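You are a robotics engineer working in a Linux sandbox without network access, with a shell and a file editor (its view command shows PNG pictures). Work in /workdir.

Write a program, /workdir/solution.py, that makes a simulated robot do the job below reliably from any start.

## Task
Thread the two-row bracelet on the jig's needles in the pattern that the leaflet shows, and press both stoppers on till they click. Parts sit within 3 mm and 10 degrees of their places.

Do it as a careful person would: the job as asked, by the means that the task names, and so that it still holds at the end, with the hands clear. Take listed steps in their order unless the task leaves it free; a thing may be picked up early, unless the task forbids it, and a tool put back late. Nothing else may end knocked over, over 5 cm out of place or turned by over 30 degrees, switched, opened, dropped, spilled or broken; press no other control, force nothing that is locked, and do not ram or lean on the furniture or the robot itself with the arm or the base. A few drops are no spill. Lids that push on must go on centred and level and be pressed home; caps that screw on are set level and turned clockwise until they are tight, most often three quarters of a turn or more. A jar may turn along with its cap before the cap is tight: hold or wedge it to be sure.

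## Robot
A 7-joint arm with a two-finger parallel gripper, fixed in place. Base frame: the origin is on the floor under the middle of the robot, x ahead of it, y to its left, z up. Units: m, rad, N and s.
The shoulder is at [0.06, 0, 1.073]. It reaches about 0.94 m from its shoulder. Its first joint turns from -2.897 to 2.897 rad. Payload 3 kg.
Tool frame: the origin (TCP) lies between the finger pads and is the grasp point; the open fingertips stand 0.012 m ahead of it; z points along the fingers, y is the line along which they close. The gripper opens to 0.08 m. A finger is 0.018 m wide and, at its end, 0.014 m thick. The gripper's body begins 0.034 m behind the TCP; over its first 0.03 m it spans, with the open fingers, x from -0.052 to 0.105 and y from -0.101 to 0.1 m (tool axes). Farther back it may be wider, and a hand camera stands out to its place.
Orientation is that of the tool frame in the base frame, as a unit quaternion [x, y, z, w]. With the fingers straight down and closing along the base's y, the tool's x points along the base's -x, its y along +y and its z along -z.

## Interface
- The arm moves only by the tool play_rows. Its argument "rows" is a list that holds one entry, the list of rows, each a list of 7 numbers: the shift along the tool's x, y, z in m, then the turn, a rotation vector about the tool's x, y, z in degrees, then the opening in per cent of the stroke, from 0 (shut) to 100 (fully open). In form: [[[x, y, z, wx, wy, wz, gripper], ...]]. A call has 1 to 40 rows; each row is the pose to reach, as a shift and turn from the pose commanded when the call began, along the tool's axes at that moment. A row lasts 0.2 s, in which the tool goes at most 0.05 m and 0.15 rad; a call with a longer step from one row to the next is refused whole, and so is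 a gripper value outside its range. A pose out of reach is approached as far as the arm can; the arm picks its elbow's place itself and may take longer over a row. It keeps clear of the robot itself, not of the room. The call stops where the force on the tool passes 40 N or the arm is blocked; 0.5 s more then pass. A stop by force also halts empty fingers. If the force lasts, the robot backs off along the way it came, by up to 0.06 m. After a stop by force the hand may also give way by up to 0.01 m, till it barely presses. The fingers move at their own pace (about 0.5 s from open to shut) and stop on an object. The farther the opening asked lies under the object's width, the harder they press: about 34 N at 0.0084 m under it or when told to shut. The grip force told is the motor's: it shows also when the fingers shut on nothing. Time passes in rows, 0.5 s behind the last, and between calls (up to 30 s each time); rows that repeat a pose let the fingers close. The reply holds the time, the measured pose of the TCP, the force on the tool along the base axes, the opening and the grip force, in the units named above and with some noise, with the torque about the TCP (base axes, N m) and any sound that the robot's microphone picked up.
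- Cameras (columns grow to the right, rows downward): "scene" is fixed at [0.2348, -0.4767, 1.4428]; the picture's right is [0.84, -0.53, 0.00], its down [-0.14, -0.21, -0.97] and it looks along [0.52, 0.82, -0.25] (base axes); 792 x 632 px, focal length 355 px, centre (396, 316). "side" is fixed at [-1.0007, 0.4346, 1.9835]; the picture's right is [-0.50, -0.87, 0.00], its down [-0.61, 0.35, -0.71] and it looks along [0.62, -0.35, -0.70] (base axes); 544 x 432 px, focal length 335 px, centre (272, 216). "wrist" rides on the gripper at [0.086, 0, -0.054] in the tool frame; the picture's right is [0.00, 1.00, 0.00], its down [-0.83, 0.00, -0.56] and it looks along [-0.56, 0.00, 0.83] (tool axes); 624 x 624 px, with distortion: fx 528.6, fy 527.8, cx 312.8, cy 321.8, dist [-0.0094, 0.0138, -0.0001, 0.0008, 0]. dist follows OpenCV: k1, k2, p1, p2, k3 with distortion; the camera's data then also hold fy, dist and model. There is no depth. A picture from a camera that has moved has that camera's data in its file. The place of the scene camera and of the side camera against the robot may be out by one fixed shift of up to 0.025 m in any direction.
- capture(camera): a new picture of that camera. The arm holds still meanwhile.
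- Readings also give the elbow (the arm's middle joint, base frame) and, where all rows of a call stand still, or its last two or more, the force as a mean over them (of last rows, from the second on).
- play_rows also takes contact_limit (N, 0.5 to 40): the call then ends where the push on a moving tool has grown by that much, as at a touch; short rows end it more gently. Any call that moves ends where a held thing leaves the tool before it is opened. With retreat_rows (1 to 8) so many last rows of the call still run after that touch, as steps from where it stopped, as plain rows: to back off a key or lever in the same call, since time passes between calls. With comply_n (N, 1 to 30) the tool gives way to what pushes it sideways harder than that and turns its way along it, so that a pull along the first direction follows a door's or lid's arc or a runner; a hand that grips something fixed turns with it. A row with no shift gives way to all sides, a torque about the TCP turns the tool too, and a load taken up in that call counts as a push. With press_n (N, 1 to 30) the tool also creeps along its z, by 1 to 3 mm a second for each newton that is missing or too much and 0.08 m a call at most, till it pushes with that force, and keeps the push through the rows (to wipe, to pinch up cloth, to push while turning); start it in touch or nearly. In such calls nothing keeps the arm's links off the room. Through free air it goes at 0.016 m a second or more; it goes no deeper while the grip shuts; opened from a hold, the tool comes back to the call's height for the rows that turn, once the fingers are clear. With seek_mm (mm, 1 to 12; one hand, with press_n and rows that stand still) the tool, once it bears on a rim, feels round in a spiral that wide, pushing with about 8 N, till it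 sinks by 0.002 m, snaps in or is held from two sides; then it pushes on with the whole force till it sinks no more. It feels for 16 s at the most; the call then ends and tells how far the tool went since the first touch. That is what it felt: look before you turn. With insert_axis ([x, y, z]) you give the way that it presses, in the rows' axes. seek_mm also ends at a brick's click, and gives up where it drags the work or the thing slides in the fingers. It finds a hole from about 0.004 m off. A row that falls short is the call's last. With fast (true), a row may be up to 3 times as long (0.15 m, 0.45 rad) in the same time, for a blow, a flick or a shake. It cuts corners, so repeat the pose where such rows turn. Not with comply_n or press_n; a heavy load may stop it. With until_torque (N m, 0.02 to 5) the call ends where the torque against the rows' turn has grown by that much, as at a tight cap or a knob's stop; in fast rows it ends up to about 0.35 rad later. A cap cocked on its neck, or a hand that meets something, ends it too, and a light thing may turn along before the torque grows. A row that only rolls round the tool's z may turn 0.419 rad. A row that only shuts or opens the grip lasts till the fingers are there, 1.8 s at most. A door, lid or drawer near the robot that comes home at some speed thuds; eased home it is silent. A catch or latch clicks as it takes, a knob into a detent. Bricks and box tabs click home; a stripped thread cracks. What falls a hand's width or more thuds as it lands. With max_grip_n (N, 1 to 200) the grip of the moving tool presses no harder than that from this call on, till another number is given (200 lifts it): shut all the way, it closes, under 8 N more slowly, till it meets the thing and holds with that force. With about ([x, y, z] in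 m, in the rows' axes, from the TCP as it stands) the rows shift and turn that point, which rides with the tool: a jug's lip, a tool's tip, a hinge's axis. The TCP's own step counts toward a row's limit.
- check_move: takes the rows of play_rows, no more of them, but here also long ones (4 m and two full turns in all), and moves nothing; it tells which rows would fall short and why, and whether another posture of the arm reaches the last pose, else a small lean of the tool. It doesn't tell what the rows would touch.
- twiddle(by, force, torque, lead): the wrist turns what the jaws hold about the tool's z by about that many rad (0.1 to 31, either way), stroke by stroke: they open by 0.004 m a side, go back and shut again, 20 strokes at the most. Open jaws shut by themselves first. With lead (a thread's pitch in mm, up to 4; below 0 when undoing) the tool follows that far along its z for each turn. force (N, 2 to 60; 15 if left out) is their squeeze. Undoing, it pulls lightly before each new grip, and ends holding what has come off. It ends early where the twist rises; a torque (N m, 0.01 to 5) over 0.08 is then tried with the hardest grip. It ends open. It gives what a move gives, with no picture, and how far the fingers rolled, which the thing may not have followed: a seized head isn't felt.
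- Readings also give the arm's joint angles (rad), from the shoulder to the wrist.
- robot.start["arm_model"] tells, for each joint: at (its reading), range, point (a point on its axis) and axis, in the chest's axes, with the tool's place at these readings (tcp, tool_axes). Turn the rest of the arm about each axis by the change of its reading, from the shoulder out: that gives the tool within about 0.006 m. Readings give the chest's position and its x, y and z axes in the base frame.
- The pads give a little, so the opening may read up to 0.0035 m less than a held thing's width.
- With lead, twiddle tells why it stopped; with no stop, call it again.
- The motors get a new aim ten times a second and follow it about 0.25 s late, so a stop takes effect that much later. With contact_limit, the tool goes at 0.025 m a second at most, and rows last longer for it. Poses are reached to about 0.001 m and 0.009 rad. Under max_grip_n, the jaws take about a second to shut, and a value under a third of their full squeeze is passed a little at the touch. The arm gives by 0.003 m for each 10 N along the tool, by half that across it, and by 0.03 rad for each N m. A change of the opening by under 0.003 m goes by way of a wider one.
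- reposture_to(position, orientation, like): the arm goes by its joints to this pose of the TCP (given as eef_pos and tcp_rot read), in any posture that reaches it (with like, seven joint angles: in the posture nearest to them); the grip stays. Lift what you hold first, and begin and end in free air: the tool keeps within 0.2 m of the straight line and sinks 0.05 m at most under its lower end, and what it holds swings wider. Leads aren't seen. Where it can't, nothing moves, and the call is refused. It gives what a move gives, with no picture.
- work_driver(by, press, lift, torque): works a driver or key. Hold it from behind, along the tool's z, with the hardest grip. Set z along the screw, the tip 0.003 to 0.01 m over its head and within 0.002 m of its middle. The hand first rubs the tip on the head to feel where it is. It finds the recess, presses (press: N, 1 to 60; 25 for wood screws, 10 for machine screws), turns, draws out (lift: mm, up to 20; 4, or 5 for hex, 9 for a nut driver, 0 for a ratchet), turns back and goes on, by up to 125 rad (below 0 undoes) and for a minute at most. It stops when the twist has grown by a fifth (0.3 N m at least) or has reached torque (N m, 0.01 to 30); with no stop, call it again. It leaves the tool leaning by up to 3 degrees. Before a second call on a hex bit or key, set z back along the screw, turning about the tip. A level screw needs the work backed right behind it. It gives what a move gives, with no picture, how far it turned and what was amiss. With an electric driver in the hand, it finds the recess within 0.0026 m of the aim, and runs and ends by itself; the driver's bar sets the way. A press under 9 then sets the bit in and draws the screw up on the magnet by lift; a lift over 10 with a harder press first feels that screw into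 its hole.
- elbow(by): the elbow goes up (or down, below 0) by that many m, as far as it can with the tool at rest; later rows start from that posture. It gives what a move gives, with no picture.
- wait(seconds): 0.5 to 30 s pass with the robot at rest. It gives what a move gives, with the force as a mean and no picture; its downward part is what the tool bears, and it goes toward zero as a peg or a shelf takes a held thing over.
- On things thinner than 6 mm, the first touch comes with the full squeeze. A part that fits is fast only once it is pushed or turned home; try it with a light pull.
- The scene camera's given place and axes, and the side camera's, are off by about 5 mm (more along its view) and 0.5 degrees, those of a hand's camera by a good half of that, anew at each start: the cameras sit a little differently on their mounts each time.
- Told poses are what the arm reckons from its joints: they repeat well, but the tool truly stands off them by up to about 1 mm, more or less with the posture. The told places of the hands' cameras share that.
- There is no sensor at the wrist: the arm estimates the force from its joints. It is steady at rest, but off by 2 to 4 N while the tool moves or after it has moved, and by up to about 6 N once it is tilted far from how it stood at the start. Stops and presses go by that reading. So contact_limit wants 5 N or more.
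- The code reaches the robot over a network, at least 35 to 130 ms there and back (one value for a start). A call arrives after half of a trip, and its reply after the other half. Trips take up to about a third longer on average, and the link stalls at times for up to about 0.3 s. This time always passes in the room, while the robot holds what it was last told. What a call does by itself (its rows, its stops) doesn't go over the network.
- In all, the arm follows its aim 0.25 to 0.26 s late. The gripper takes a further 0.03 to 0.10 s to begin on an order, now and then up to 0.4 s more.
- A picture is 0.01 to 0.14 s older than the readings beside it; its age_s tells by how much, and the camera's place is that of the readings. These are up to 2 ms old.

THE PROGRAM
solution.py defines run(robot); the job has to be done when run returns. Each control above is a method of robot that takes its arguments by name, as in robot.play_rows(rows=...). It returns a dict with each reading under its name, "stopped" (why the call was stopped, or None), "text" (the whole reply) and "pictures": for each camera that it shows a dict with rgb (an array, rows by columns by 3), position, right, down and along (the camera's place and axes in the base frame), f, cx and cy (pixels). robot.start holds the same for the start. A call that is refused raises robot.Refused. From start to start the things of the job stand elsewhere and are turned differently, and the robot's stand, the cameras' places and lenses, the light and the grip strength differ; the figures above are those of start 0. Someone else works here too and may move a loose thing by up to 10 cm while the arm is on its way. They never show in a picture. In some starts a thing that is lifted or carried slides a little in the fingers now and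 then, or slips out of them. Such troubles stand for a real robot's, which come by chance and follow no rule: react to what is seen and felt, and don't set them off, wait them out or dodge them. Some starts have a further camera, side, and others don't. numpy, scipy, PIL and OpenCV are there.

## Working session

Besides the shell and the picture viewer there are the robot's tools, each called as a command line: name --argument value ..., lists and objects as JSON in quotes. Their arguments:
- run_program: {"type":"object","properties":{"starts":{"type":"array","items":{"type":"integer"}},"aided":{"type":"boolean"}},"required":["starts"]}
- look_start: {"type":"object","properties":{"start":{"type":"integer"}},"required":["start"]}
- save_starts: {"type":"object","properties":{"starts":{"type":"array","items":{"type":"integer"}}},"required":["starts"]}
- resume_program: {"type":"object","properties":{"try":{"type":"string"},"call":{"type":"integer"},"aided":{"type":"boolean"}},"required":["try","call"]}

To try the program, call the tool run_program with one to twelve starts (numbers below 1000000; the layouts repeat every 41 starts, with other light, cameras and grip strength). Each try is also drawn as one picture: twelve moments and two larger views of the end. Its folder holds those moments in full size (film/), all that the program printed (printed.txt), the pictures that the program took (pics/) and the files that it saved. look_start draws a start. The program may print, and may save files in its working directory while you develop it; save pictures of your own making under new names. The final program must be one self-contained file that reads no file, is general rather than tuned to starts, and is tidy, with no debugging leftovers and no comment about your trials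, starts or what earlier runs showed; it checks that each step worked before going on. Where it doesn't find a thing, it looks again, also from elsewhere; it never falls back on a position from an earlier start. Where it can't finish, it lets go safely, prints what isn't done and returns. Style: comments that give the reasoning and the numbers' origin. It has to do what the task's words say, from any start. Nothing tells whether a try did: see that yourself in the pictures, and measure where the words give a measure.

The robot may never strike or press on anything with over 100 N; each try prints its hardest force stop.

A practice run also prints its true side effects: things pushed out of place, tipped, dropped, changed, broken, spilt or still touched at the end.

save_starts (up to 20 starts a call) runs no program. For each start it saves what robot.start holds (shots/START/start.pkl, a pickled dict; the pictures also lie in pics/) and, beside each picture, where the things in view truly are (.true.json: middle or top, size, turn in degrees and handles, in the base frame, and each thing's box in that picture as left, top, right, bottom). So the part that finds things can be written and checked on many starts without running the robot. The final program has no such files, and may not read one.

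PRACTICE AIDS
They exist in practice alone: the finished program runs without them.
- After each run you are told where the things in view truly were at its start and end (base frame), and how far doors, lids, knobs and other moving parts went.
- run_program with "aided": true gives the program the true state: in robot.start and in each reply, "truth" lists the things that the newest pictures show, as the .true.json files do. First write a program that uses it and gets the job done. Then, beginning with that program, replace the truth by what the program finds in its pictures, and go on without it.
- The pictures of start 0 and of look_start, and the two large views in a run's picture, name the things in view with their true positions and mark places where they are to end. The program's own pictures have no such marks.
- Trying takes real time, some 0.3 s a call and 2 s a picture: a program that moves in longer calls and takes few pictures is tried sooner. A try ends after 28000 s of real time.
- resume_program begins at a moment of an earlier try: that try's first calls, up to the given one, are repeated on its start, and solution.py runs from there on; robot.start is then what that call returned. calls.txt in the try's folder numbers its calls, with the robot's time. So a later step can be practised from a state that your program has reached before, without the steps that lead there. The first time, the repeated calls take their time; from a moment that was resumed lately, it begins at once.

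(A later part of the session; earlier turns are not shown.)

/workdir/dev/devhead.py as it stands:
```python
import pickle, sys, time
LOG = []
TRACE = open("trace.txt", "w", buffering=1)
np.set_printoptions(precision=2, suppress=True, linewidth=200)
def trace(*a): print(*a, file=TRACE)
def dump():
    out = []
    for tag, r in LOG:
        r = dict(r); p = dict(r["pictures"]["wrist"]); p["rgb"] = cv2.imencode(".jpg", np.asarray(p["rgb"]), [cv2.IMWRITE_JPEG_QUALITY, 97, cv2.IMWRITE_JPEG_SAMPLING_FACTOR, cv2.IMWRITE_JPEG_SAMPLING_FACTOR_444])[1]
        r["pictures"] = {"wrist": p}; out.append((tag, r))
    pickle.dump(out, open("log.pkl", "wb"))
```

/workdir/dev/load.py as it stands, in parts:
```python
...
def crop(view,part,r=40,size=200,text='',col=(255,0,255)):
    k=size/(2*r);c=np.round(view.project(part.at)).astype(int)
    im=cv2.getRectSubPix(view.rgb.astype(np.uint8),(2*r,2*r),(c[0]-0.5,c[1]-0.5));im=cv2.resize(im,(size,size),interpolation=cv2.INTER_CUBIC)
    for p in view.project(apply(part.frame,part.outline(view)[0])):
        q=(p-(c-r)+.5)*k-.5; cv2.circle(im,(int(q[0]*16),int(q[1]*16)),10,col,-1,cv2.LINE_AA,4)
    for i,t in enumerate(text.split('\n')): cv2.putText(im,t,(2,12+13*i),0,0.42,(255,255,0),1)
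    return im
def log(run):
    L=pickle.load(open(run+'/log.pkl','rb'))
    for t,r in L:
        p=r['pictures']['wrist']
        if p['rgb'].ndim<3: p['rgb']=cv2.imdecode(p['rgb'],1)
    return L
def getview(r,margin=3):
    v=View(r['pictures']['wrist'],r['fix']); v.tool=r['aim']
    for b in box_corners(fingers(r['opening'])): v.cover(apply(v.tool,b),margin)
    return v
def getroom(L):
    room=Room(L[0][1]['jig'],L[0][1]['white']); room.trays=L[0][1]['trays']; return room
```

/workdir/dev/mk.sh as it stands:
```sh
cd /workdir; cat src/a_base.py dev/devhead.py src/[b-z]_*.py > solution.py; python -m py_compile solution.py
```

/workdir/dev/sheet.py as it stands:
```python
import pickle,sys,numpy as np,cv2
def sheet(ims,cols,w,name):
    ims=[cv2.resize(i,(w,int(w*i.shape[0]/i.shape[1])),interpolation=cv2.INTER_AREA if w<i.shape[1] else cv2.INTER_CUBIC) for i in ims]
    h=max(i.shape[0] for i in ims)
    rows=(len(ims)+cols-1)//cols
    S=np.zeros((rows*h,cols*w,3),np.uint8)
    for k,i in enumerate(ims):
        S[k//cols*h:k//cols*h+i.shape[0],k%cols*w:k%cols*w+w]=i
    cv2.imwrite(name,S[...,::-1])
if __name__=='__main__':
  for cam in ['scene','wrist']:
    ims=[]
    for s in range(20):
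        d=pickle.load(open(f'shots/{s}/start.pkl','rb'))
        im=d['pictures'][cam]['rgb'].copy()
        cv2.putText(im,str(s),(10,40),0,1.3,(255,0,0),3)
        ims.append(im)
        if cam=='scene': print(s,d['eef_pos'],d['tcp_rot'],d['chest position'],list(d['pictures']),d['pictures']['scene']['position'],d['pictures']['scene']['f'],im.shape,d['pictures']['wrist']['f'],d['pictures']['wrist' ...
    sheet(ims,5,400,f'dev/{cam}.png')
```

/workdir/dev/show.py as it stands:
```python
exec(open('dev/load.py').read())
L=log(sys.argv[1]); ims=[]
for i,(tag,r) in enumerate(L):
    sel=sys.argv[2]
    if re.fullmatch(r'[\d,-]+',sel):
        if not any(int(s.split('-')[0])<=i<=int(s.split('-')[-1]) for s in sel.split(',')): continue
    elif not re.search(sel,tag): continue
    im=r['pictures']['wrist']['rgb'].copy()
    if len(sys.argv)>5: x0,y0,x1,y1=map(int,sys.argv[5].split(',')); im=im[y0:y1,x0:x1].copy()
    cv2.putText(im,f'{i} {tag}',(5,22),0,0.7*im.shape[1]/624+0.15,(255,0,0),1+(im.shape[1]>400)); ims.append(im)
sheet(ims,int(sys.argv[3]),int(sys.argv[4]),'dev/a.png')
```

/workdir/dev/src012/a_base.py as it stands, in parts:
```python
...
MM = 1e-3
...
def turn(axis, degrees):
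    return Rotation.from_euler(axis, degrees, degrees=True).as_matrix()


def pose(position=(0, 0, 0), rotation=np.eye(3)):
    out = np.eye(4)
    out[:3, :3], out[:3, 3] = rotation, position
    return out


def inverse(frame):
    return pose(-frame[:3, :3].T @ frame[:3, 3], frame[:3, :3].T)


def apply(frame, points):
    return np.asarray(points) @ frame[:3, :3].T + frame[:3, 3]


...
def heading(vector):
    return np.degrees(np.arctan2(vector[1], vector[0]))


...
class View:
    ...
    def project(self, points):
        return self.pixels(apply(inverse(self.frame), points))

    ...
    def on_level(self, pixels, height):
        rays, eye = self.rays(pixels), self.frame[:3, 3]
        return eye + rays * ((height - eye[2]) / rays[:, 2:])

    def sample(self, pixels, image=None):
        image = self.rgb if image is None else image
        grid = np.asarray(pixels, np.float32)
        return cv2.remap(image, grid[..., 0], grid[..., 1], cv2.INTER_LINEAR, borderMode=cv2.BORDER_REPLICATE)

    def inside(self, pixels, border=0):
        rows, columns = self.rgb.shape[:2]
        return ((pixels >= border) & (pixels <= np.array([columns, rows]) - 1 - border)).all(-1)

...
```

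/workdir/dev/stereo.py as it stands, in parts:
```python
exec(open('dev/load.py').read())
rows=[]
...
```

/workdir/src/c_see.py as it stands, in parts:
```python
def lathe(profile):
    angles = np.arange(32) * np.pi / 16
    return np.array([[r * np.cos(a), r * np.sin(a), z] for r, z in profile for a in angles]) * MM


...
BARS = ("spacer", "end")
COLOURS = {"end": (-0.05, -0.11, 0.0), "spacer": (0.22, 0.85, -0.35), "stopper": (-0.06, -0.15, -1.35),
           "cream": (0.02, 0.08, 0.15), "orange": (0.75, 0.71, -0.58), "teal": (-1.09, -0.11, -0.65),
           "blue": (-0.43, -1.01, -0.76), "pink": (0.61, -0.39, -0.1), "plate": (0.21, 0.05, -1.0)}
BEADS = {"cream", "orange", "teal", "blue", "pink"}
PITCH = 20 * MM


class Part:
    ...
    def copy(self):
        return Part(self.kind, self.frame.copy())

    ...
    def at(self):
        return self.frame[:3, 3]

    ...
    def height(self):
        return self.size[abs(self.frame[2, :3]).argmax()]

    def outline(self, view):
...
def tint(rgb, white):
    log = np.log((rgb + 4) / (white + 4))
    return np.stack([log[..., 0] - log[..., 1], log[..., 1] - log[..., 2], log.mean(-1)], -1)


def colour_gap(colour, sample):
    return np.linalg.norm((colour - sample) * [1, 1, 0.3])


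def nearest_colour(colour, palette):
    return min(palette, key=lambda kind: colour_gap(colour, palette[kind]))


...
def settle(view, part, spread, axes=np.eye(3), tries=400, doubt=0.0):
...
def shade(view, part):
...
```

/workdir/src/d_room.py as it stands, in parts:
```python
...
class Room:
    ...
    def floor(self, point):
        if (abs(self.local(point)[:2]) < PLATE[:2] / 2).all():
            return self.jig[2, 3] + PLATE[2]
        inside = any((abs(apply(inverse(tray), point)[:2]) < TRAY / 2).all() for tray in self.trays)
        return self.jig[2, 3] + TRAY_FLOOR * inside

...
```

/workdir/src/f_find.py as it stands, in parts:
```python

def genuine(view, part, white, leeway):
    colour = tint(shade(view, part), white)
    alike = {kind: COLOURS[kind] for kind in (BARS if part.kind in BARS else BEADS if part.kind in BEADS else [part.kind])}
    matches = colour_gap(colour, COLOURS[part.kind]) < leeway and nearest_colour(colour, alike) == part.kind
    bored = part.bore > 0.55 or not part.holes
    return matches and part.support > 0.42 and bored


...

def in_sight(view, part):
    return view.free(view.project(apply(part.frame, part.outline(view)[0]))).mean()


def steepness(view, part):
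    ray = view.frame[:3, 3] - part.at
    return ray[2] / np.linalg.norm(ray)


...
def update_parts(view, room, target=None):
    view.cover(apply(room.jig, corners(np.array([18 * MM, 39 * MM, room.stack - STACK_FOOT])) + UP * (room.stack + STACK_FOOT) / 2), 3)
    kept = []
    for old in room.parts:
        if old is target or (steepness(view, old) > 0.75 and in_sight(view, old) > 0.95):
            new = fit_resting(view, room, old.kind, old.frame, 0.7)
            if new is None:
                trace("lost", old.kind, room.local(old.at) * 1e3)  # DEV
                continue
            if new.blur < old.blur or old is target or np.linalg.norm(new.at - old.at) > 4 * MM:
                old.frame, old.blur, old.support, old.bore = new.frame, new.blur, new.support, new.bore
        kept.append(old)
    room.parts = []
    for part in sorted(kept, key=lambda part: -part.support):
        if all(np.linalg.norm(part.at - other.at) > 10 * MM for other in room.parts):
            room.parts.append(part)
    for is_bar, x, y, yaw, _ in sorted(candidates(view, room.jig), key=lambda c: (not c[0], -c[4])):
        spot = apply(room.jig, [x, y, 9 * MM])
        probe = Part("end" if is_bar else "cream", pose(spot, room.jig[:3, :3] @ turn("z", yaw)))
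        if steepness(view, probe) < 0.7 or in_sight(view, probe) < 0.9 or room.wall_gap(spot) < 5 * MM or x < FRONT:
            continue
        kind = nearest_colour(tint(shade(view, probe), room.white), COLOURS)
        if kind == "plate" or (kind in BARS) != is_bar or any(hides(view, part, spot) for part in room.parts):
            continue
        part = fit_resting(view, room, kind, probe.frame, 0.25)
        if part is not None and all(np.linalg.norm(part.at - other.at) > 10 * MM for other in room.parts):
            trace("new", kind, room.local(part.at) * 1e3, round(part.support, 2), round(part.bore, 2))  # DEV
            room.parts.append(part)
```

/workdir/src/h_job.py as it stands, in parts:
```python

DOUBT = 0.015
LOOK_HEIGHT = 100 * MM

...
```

run_program --starts '[2,4]' --aided true

```text
start 2: the program ran to its end; ended at 541 s after 351 calls; force stops 0; side effects: none; picture: runs/021_start2/film.png
truly, at the start (base frame, m): end bar middle [0.519, 0.338, 0.749], turned 5.0 degrees; teal barrel bead middle [0.257, 0.453, 0.747], turned -123.0 degrees; cream barrel bead middle [0.108, 0.473, 0.747], turned 88.0 degrees; spacer bar middle [0.301, 0.375, 0.744], turned 50.0 degrees; cream barrel bead middle [0.301, 0.643, 0.747], turned -51.0 degrees; orange barrel bead middle [-0.039, 0.641, 0.747], turned 176.0 degrees; spacer bar middle [0.312, 0.284, 0.744], turned -169.0 degrees; orange barrel bead middle [0.223, 0.541, 0.751], turned -96.0 degrees; teal barrel bead middle [0.023, 0.724, 0.747], turned -42.0 degrees; teal barrel bead middle [0.134, 0.834, 0.747], turned -147.0 degrees; orange barrel bead middle [0.023, 0.568, 0.747], turned 128.0 degrees; spacer bar middle [0.582, 0.311, 0.748], turned 117.0 degrees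; orange barrel bead middle [0.217, 0.411, 0.747], turned -44.0 degrees; cream barrel bead middle [0.32, 0.581, 0.747], turned -87.0 degrees; spacer bar middle [0.662, 0.379, 0.744], turned 128.0 degrees; cream barrel bead middle [0.167, 0.716, 0.751], turned 55.0 degrees
truly, at the end (base frame, m): end bar middle [0.5, 0.282, 0.749], turned -75.0 degrees; teal barrel bead middle [0.459, 0.3, 0.752], turned 127.0 degrees; cream barrel bead middle [0.546, 0.205, 0.764], turned -10.0 degrees; spacer bar middle [0.497, 0.284, 0.758], turned 110.0 degrees; cream barrel bead middle [0.476, 0.216, 0.752], turned -36.0 degrees; orange barrel bead middle [0.479, 0.282, 0.752], turned 40.0 degrees; spacer bar middle [0.544, 0.217, 0.75], turned 108.0 degrees; orange barrel bead middle [0.534, 0.254, 0.752], turned -10.0 degrees; teal barrel bead middle [0.729, 0.271, 0.747], turned -61.0 degrees; teal barrel bead middle [0.134, 0.834, 0.747], turned -147.0 degrees; orange barrel bead middle [0.023, 0.568, 0.747], turned 128.0 degrees; spacer bar middle [0.583, 0.311, 0.748], turned 116.0 degrees; cream barrel bead middle [0.32, 0.581, 0.747], turned -87.0 degrees; spacer bar middle [0.476, 0.25, 0.748], turned 9.0 degrees; cream barrel bead middle [0.167, 0.716, 0.751], turned 55.0 degrees; teal barrel bead middle [0.075, 0.714, 0.751], turned 77.0 degrees
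stopper pitch 0 h 0.22 [(1, 0.751, 0)]
teal pitch 0 h 0.22 [(181, 0.747, 0)]
spacer pitch 25 h 0.22 [(16, 0.75, 90)]
cream pitch 0 h 0.22 [(25, 0.764, 90)]
end pitch 0 h 0.22 [(5, 0.749, 0)]
orange pitch 25 h 0.22 [(45, 0.752, 90)]
stopper pitch 0 h 0.22 [(74, 0.753, 62)]
spacer pitch 0 h 0.22 [(3, 0.758, 0)]
cream pitch 25 h 0.06 [(73, 0.752, 90)]
orange pitch 0 h 0.06 [(2, 0.769, 0)]
teal pitch 0 h 0.06 [(0, 0.784, 0)]
spacer pitch 25 h 0.06 [(41, 0.748, 180)]

start 4: the program ran to its end; ended at 534 s after 348 calls; force stops 0; side effects: none; picture: runs/021_start4/film.png
truly, at the start (base frame, m): end bar middle [0.396, 0.324, 0.745], turned 85.0 degrees; teal barrel bead middle [0.175, 0.408, 0.747], turned 4.0 degrees; cream barrel bead middle [0.342, 0.475, 0.747], turned -30.0 degrees; spacer bar middle [0.519, 0.263, 0.748], turned 64.0 degrees; cream barrel bead middle [0.074, 0.523, 0.747], turned 78.0 degrees; orange barrel bead middle [0.281, 0.742, 0.747], turned -69.0 degrees; spacer bar middle [0.699, 0.314, 0.744], turned 98.0 degrees; orange barrel bead middle [0.009, 0.605, 0.747], turned -45.0 degrees; teal barrel bead middle [0.114, 0.722, 0.747], turned -41.0 degrees; teal barrel bead middle [0.331, 0.315, 0.747], turned 133.0 degrees; orange barrel bead middle [0.356, 0.61, 0.747], turned -10.0 degrees; spacer bar middle [0.629, 0.339, 0.744], turned -141.0 degrees; orange barrel bead middle [0.208, 0.588, 0.751], turned 139.0 degrees; cream barrel bead middle [0.028, 0.654, 0.747], turned 144.0 degrees; spacer bar middle [0.291, 0.373, 0.744], turned -139.0 degrees; cream barrel bead middle [0.224, 0.39, 0.747], turned -106.0 degrees
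truly, at the end (base frame, m): end bar middle [0.396, 0.324, 0.745], turned 85.0 degrees; teal barrel bead middle [0.573, 0.256, 0.752], turned -119.0 degrees; cream barrel bead middle [0.342, 0.475, 0.747], turned -30.0 degrees; spacer bar middle [0.519, 0.263, 0.748], turned 64.0 degrees; cream barrel bead middle [0.627, 0.159, 0.752], turned -178.0 degrees; orange barrel bead middle [0.281, 0.742, 0.747], turned -69.0 degrees; spacer bar middle [0.601, 0.136, 0.748], turned -122.0 degrees; orange barrel bead middle [0.59, 0.196, 0.774], turned -75.0 degrees; teal barrel bead middle [0.59, 0.246, 0.752], turned -18.0 degrees; teal barrel bead middle [0.331, 0.315, 0.747], turned 133.0 degrees; orange barrel bead middle [0.356, 0.61, 0.747], turned -10.0 degrees; spacer bar middle [0.596, 0.168, 0.763], turned -47.0 degrees; orange barrel bead middle [0.577, 0.155, 0.752], turned 8.0 degrees; spacer bar middle [0.591, 0.194, 0.763], turned -75.0 degrees; cream barrel bead middle [0.224, 0.39, 0.747], turned -106.0 degrees; teal barrel bead middle [0.215, 0.77, 0.747], turned -154.0 degrees
stopper pitch 0 h 0.22 []
teal pitch 0 h 0.22 [(3, 0.765, 0)]
spacer pitch 25 h 0.22 [(42, 0.748, 180)]
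cream pitch 0 h 0.22 [(0, 0.751, 0)]
end pitch 0 h 0.22 []
orange pitch 25 h 0.22 [(43, 0.752, 90)]
stopper pitch 0 h 0.22 []
spacer pitch 0 h 0.22 [(57, 0.748, 180)]
cream pitch 25 h 0.06 [(51, 0.752, 90)]
orange pitch 0 h 0.06 [(1, 0.774, 0)]
teal pitch 0 h 0.06 [(64, 0.752, 90), (51, 0.752, 90)]
spacer pitch 25 h 0.06 [(27, 0.763, 56)]
```

```bash
cd /workdir && sh dev/mk.sh; python dev/show.py runs/021_start2 'close' 6 270 162,40,462,340; cp dev/a.png dev/b.png; python dev/show.py runs/021_start4 'close' 6 270 162,40,462,340; grep -c . runs/021_start4/trace.txt; grep -E '^(BLOCK|REPL|plan REPLAN|seen False|RESU)' runs/021_*/trace.txt | cut -c1-120
```

```text
344
```

View /workdir/dev/b.png

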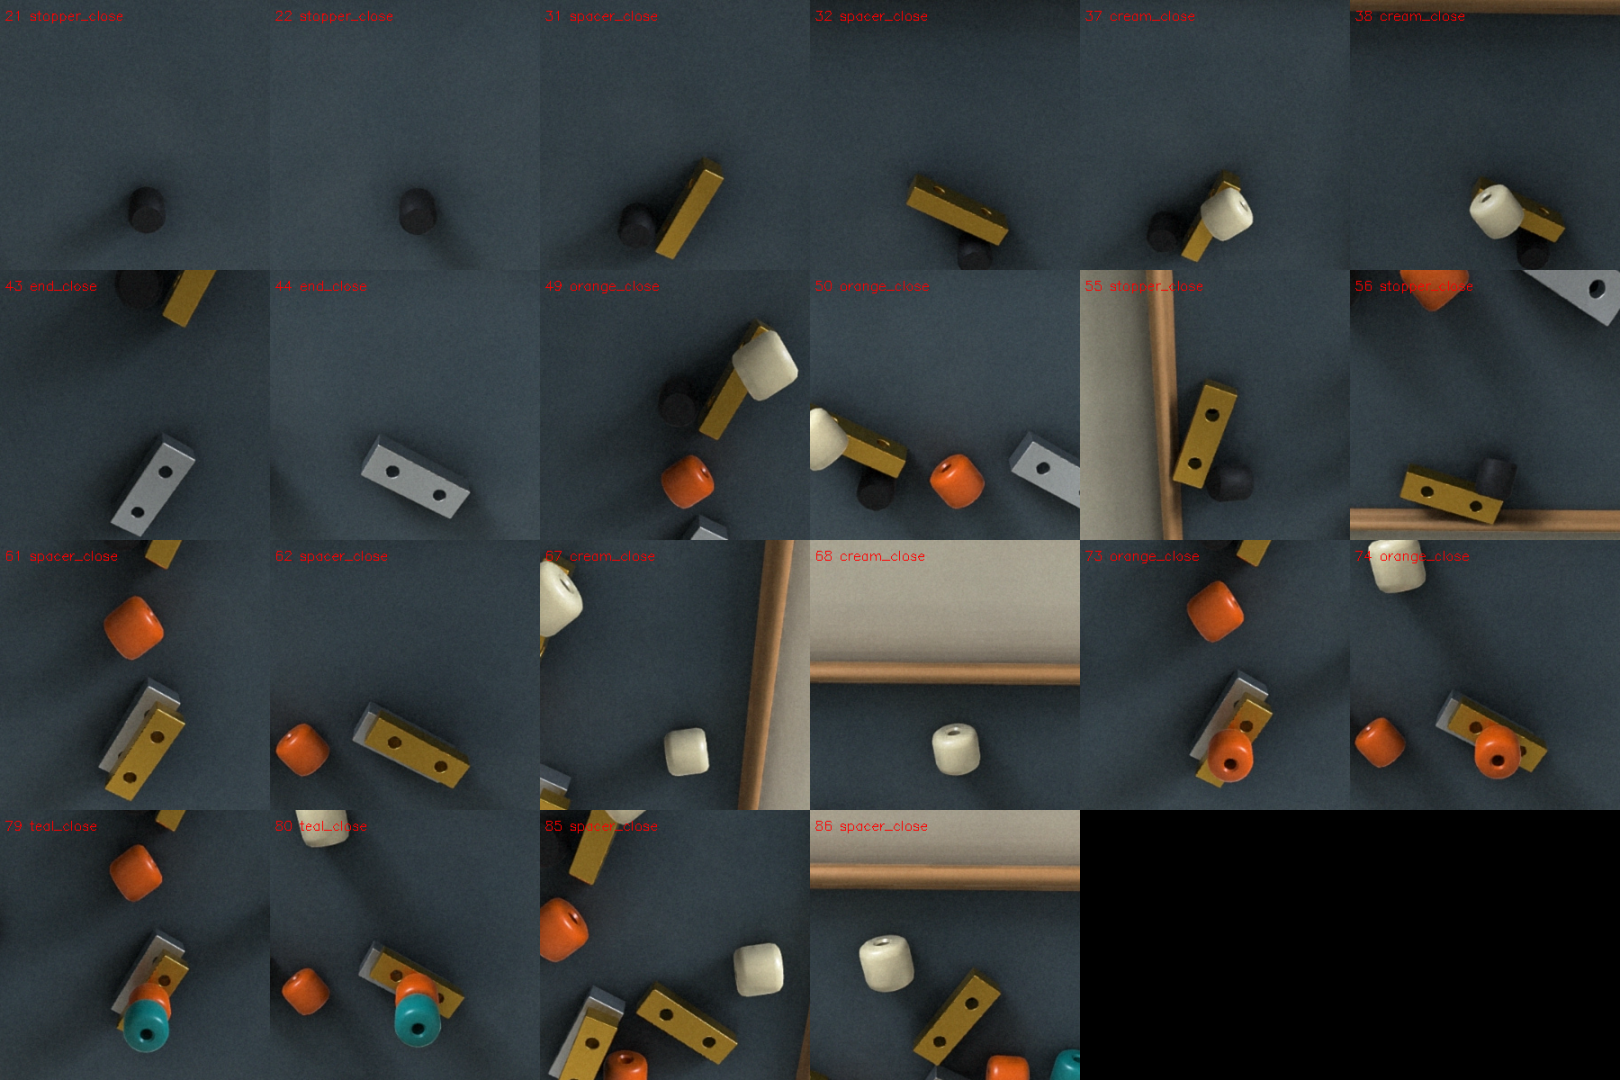

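```bash
cd /workdir && cat > dev/t.py <<'E'
exec(open('dev/load.py').read())
ims=[]
for run in ('runs/016_start13','runs/021_start2','runs/021_start4'):
    L=log(run)
    for i,(tag,r) in enumerate(L):
        T=r.get('truth') or []; v=getview(r)
        for t in T:
            if 'stopper' in t['name'] and t['tilt']>20:
                c=np.array(t['centre']); px=v.project(c); d=np.linalg.norm(c-v.frame[:3,3])
                if v.inside(px,20):
                    rr=int(14e-3*528/d); im=cv2.getRectSubPix(v.rgb.astype(np.uint8),(2*rr,2*rr),tuple(px)); im=cv2.resize((255*(im/255.)**0.55).astype(np.uint8),(200,200),interpolation=cv2.INTER_CUBIC)
                    cv2.putText(im,f"{run[5:8]} {i} t{t['tilt']} d{d*1e3:.0f}",(2,12),0,0.45,(255,255,0),1); ims.append((d,im))
print(len(ims)); ims=[im for d,im in sorted(ims,key=lambda x:x[0])][:16]
sheet(ims,8,200,'dev/a.png')
E
python dev/t.py; python - <<'E'
import sys; sys.path.insert(0,'/workdir')
import os; os.chdir('/workdir')
exec(open('dev/load.py').read())
L=log('runs/016_start13'); print([t for t,_ in L])
E
```

```text
30
['head', 'l20', 'stopper_shut', 'l20', 'stopper_shut', 'l20', 'stopper_shut', 'l20', 'stopper_shut', 'above', 'in', 'after', 'lying', 'lying0', 'lying0', 'lying60', 'lying60', 'lying120', 'lying120', 'lying180', 'lying180']
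```

View /workdir/dev/a.png

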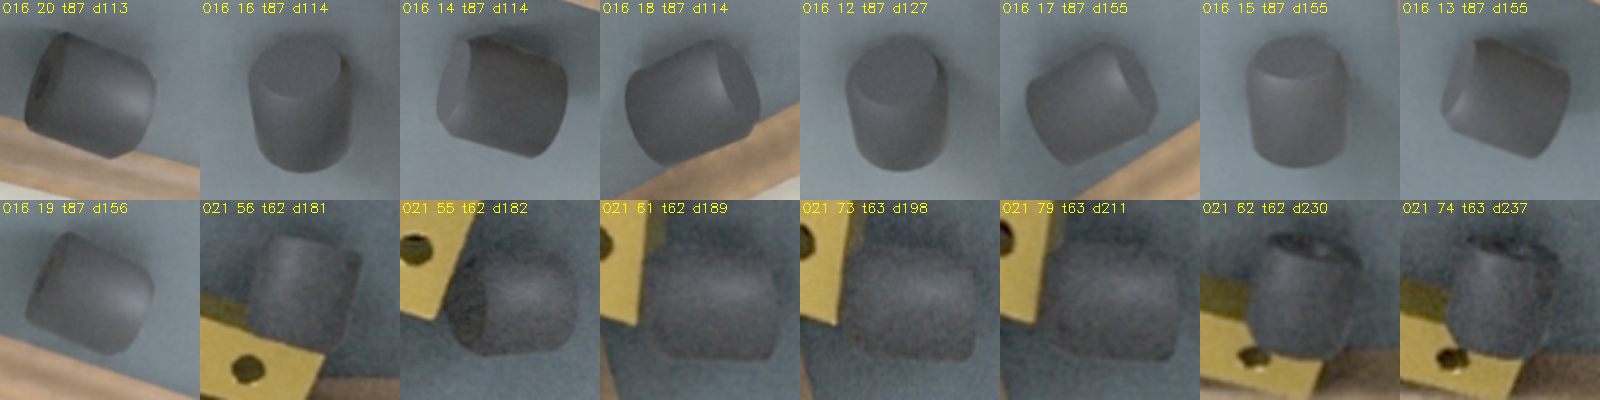

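```bash
cd /workdir && cp -r src dev/src021 && python - <<'E'
s=open('src/f_find.py').read()
a=s.index('def genuine('); b=s.index('def in_sight(')
s=s[:a]+'''def coloured(view, part, white, leeway):
    colour = tint(shade(view, part), white)
    alike = {kind: COLOURS[kind] for kind in (BARS if part.kind in BARS else BEADS if part.kind in BEADS else [part.kind])}
    return colour_gap(colour, COLOURS[part.kind]) < leeway and nearest_colour(colour, alike) == part.kind


def fit_resting(view, room, kind, frame, tilt=0.0):
    part = Part(kind, frame.copy())
    lying = abs(frame[2, 2]) < 0.7
    turns = [tilt, tilt, 0.08] if kind in BARS else [0, tilt, 0.15] if lying else [tilt, tilt, 0]
    for _ in range(2 if tilt else 1):
        part.at[:] = view.on_level([view.project(part.at)], room.floor(part.at) + part.height / 2)[0]
        settle(view, part, [1.5 * MM, 1.5 * MM, 0, *turns], turn("z", heading(part.frame[:3, 2])), 200, DOUBT * (tilt > 0))
    part.blur = np.linalg.norm(part.at - view.frame[:3, 3])
    return part


def mouth_shows(view, part):
    end = np.sign(apply(inverse(part.frame), view.frame[:3, 3])[2])
    hole, face = (view.sample(view.project(apply(part.frame, lathe([(r, 7 * end) for r in radii])))[None]).mean()
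                  for radii in ((0.7, 1.5), (3.8, 4.8)))
    trace("mouth", round(hole / face, 2))  # DEV
    return hole < 0.85 * face


def fit_part(view, room, kind, frame, leeway):
    level = pose(frame[:3, 3], turn("z", heading(frame[:3, 0])))
    part = fit_resting(view, room, kind, level)
    sound = part.support > 0.42 and (part.bore > 0.55 or not part.holes)
    if kind in room.toppled and not (sound and part.holes and part.support > 0.7):
        if kind in BARS:
            turns = [turn("x", roll) for roll in (0, 45, 90, 135)]
        else:
            turns = [np.eye(3)] + [turn("zy", [0, 0]) @ turn("z", way) @ turn("y", 90) for way in range(0, 180 if part.holes else 360, 30)]
        other = max((fit_resting(view, room, kind, level @ pose(rotation=r), 0.15) for r in turns), key=lambda p: p.support)
        trace("toppled?", kind, sound, round(part.support, 2), round(part.bore, 2), round(other.support, 2), round(other.bore, 2), round(np.degrees(np.arccos(other.frame[2, 2]))))  # DEV
        if other.support > max(0.6, part.support + 0.1 * sound):
            part, sound = other, True
    return part if sound and coloured(view, part, room.white, leeway) else None


'''.replace('turn("zy", [0, 0]) @ ','')+s[b:]
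s=s.replace("fit_resting(view, room, old.kind, old.frame, 0.7)","fit_part(view, room, old.kind, old.frame, 0.7)").replace("fit_resting(view, room, kind, probe.frame, 0.25)","fit_part(view, room, kind, probe.frame, 0.25)")
open('src/f_find.py','w').write(s)
s=open('src/c_see.py').read()
s=s.replace('''        return self.size[abs(self.frame[2, :3]).argmax()]
''','''        return self.size[2] if abs(self.frame[2, 2]) > 0.999 else np.ptp(self.hull @ self.frame[2, :3])
''').replace("PITCH = 20 * MM\n","PITCH = 20 * MM\nDOUBT = 0.015\n")
open('src/c_see.py','w').write(s)
s=open('src/h_job.py').read()
s=s.replace("DOUBT = 0.015\n","")
open('src/h_job.py','w').write(s)
E
cat > dev/t.py <<'E'
exec(open('dev/load.py').read())
KIND={'end bar':'end','spacer bar':'spacer','bead stopper':'stopper'}
def trace(*a):
    global last
    if a[0]=='toppled?': last=a[2:]
ims=[];stats=[]
for run in ('runs/016_start13','runs/021_start2','runs/021_start4'):
    L=log(run); room=getroom(L); room.toppled=set(COLOURS); seen={}
    for i,(tag,r) in enumerate(L):
        T=r.get('truth') or []; v=getview(r)
        for t in T:
            kind=KIND.get(t['name'],t['name'].split()[0]); c=np.array(t['centre'])
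            if kind not in COLOURS or not 20<t['tilt']<160 or c[2]>0.77: continue
            probe=Part(kind,pose(c+[0.001,0.001,0],turn('z',t['yaw']+4)))
            if steepness(v,probe)<0.7 or in_sight(v,probe)<0.9: continue
            key=(run,kind,tuple(c.round(2)),np.linalg.norm(c-v.frame[:3,3])<0.25); seen[key]=seen.get(key,0)+1
            if seen[key]>3: continue
            last=None; p=fit_part(v,room,kind,probe.frame,0.25)
            d=np.linalg.norm(c-v.frame[:3,3]); q=p or probe
            txt=f"{run[5:8]}.{run[-1]} {i} t{t['tilt']} d{d*1e3:.0f}\n"+(f"t{np.degrees(np.arccos(np.clip(p.frame[2,2],-1,1))):.0f} s{p.support:.2f} e{np.linalg.norm(p.at-c)*1e3:.1f}" if p else 'NONE')+(f"\n{last[1]} {last[2]} {last[3]}" if last else '')
            ims.append((kind,crop(v,q,int((26 if kind in BARS else 17)*0.528/d),150,txt)))
print(len(ims)); sheet([im for k,im in sorted(ims,key=lambda x:x[0])][:66],11,150,'dev/a.png')
E
time python dev/t.py
```

```text
72
real	0m10.234s
user	0m10.128s
sys	0m0.205s
```

View /workdir/dev/a.png

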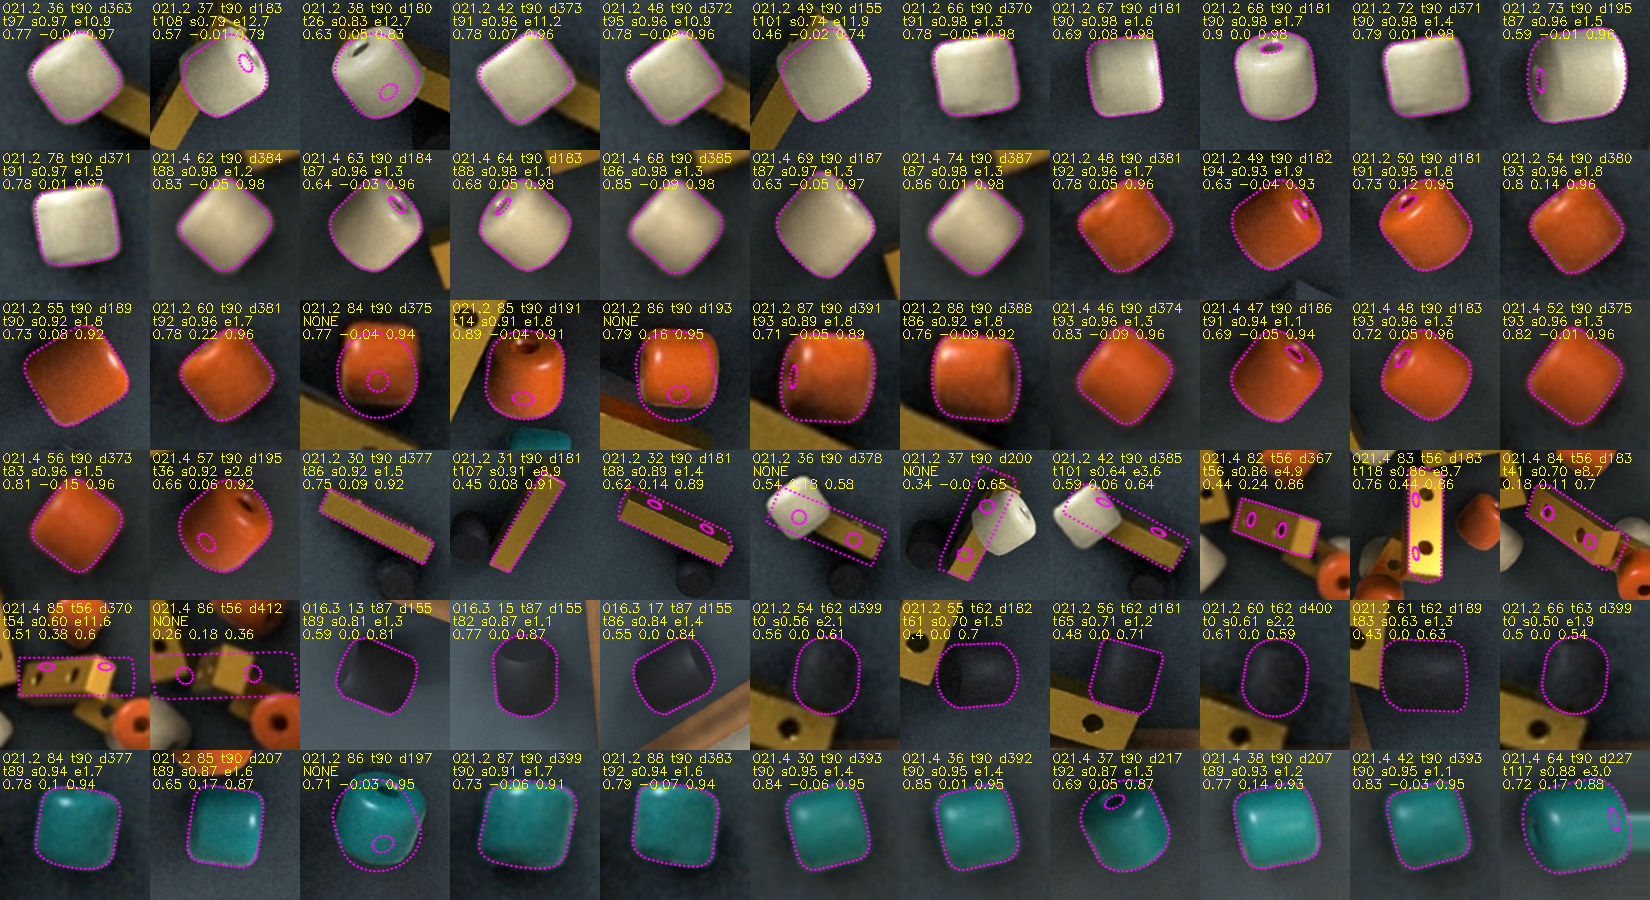

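```bash
cd /workdir && python - <<'E'
s=open('src/f_find.py').read()
a=s.index('def mouth_shows('); b=s.index('def in_sight(')
s=s[:a]+'''def find_mouth(view, part):
    eye = apply(inverse(part.frame), view.frame[:3, 3])
    if abs(eye[2]) < 0.4 * part.blur or part.blur > 0.25:
        return
    hole, face = (view.sample(view.project(apply(part.frame, lathe([(r, 7 * np.sign(eye[2])) for r in radii])))[None]).mean()
                  for radii in ((0.7, 1.5), (3.8, 4.8)))
    trace("mouth", round(hole / face, 2))  # DEV
    if (hole < 0.85 * face) == (eye[2] > 0):
        part.frame = part.frame @ pose(rotation=turn("x", 180))


def fit_toppled(view, room, kind, level, last):
    if kind in BARS:
        turns = [turn("x", roll) for roll in (0, 45, 90, 135)]
    else:
        turns = [np.eye(3)] + [turn("z", way) @ turn("y", 90) for way in range(0, 360 if kind == "stopper" else 180, 30)]
    guesses = [(level @ pose(rotation=rotation), tilt, -0.5 * tilt) for rotation in turns for tilt in (0, 0.15)] + [(last, 0, 0.02)]
    fits = [(fit_resting(view, room, kind, frame, tilt), bonus) for frame, tilt, bonus in guesses]
    return max(fits, key=lambda fit: fit[0].support + 0.3 * (fit[0].bore or 0.6) + fit[1])[0]


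def fit_part(view, room, kind, frame, leeway):
    level = pose(frame[:3, 3], turn("z", heading(frame[:3, 0])))
    part = fit_resting(view, room, kind, level)
    sound = part.support > 0.42 and (part.bore > 0.55 or not part.holes)
    if kind in room.toppled and not (part.bore > 0.7 and part.support > 0.6):
        other = fit_toppled(view, room, kind, level, frame)
        trace("toppled?", kind, sound, round(part.support, 2), round(part.bore, 2), round(other.support, 2), round(other.bore, 2), round(np.degrees(np.arccos(np.clip(other.frame[2, 2], -1, 1)))))  # DEV
        if other.support > max(0.6, part.support + 0.06 * sound):
            part, sound, leeway = other, True, max(leeway, 0.4)
        if kind == "stopper":
            find_mouth(view, part)
    return part if sound and coloured(view, part, room.white, leeway) else None


'''+s[b:]
open('src/f_find.py','w').write(s)
E
sed -i "s/if kind not in COLOURS or not 20<t\['tilt'\]<160 or c\[2\]>0.77: continue/if kind not in COLOURS or not 20<t['tilt']<160 or c[2]>0.77: continue/; s/if seen\[key\]>3: continue/if seen[key]>(9 if '016' in run else 3): continue/; s/if a\[0\]=='toppled?': last=a\[2:\]/if a[0]=='toppled?': last=a[2:]\n    if a[0]=='mouth': last=(0,'m',a[1],last[1])/; s/\[:66\]/[11:77]/" dev/t.py; time python dev/t.py
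cat > dev/t2.py <<'E'
exec(open('dev/load.py').read())
M=[];bad=[]
def trace(*a):
    if a[0]=='mouth': M.append(a[1])
for run in sorted(glob.glob('runs/018_*')+glob.glob('runs/020_*')):
    L=log(run); room=getroom(L); room.toppled={'stopper'}
    for i,(tag,r) in enumerate(L):
        if tag!='stopper_shut': continue
        c=apply(r['aim'],r['held'][:3,3]); k=max(j for j in range(i) if L[j][0].endswith('look70'))
        p=fit_part(getview(L[k][1]),room,'stopper',pose(c),0.7)
        print(None if p is None else (round(np.degrees(np.arccos(np.clip(p.frame[2,2],-1,1)))),round(float(p.support),2)),end=' ')
print(); print(np.sort(M))
E
python dev/t2.py
```

```text
73
(0, 0.87) (0, 0.7) (0, 0.94) (0, 0.98) (0, 0.89) (0, 0.68) (0, 0.98) (0, 0.98) (0, 0.98) (0, 0.98) (0, 0.99) (0, 0.93) (0, 0.96) (0, 0.68) (0, 0.99) (0, 0.94) (0, 0.94) (0, 0.99) (0, 0.9) (0, 0.67) (0, 0.98) (0, 0.85) 
[0.97 0.98 0.98 0.98 0.99 0.99 1.   1.   1.   1.   1.   1.   1.01 1.01 1.01 1.01 1.01 1.01 1.02 1.02 1.03 1.03]
real	0m13.984s
user	0m13.835s
sys	0m0.247s
```

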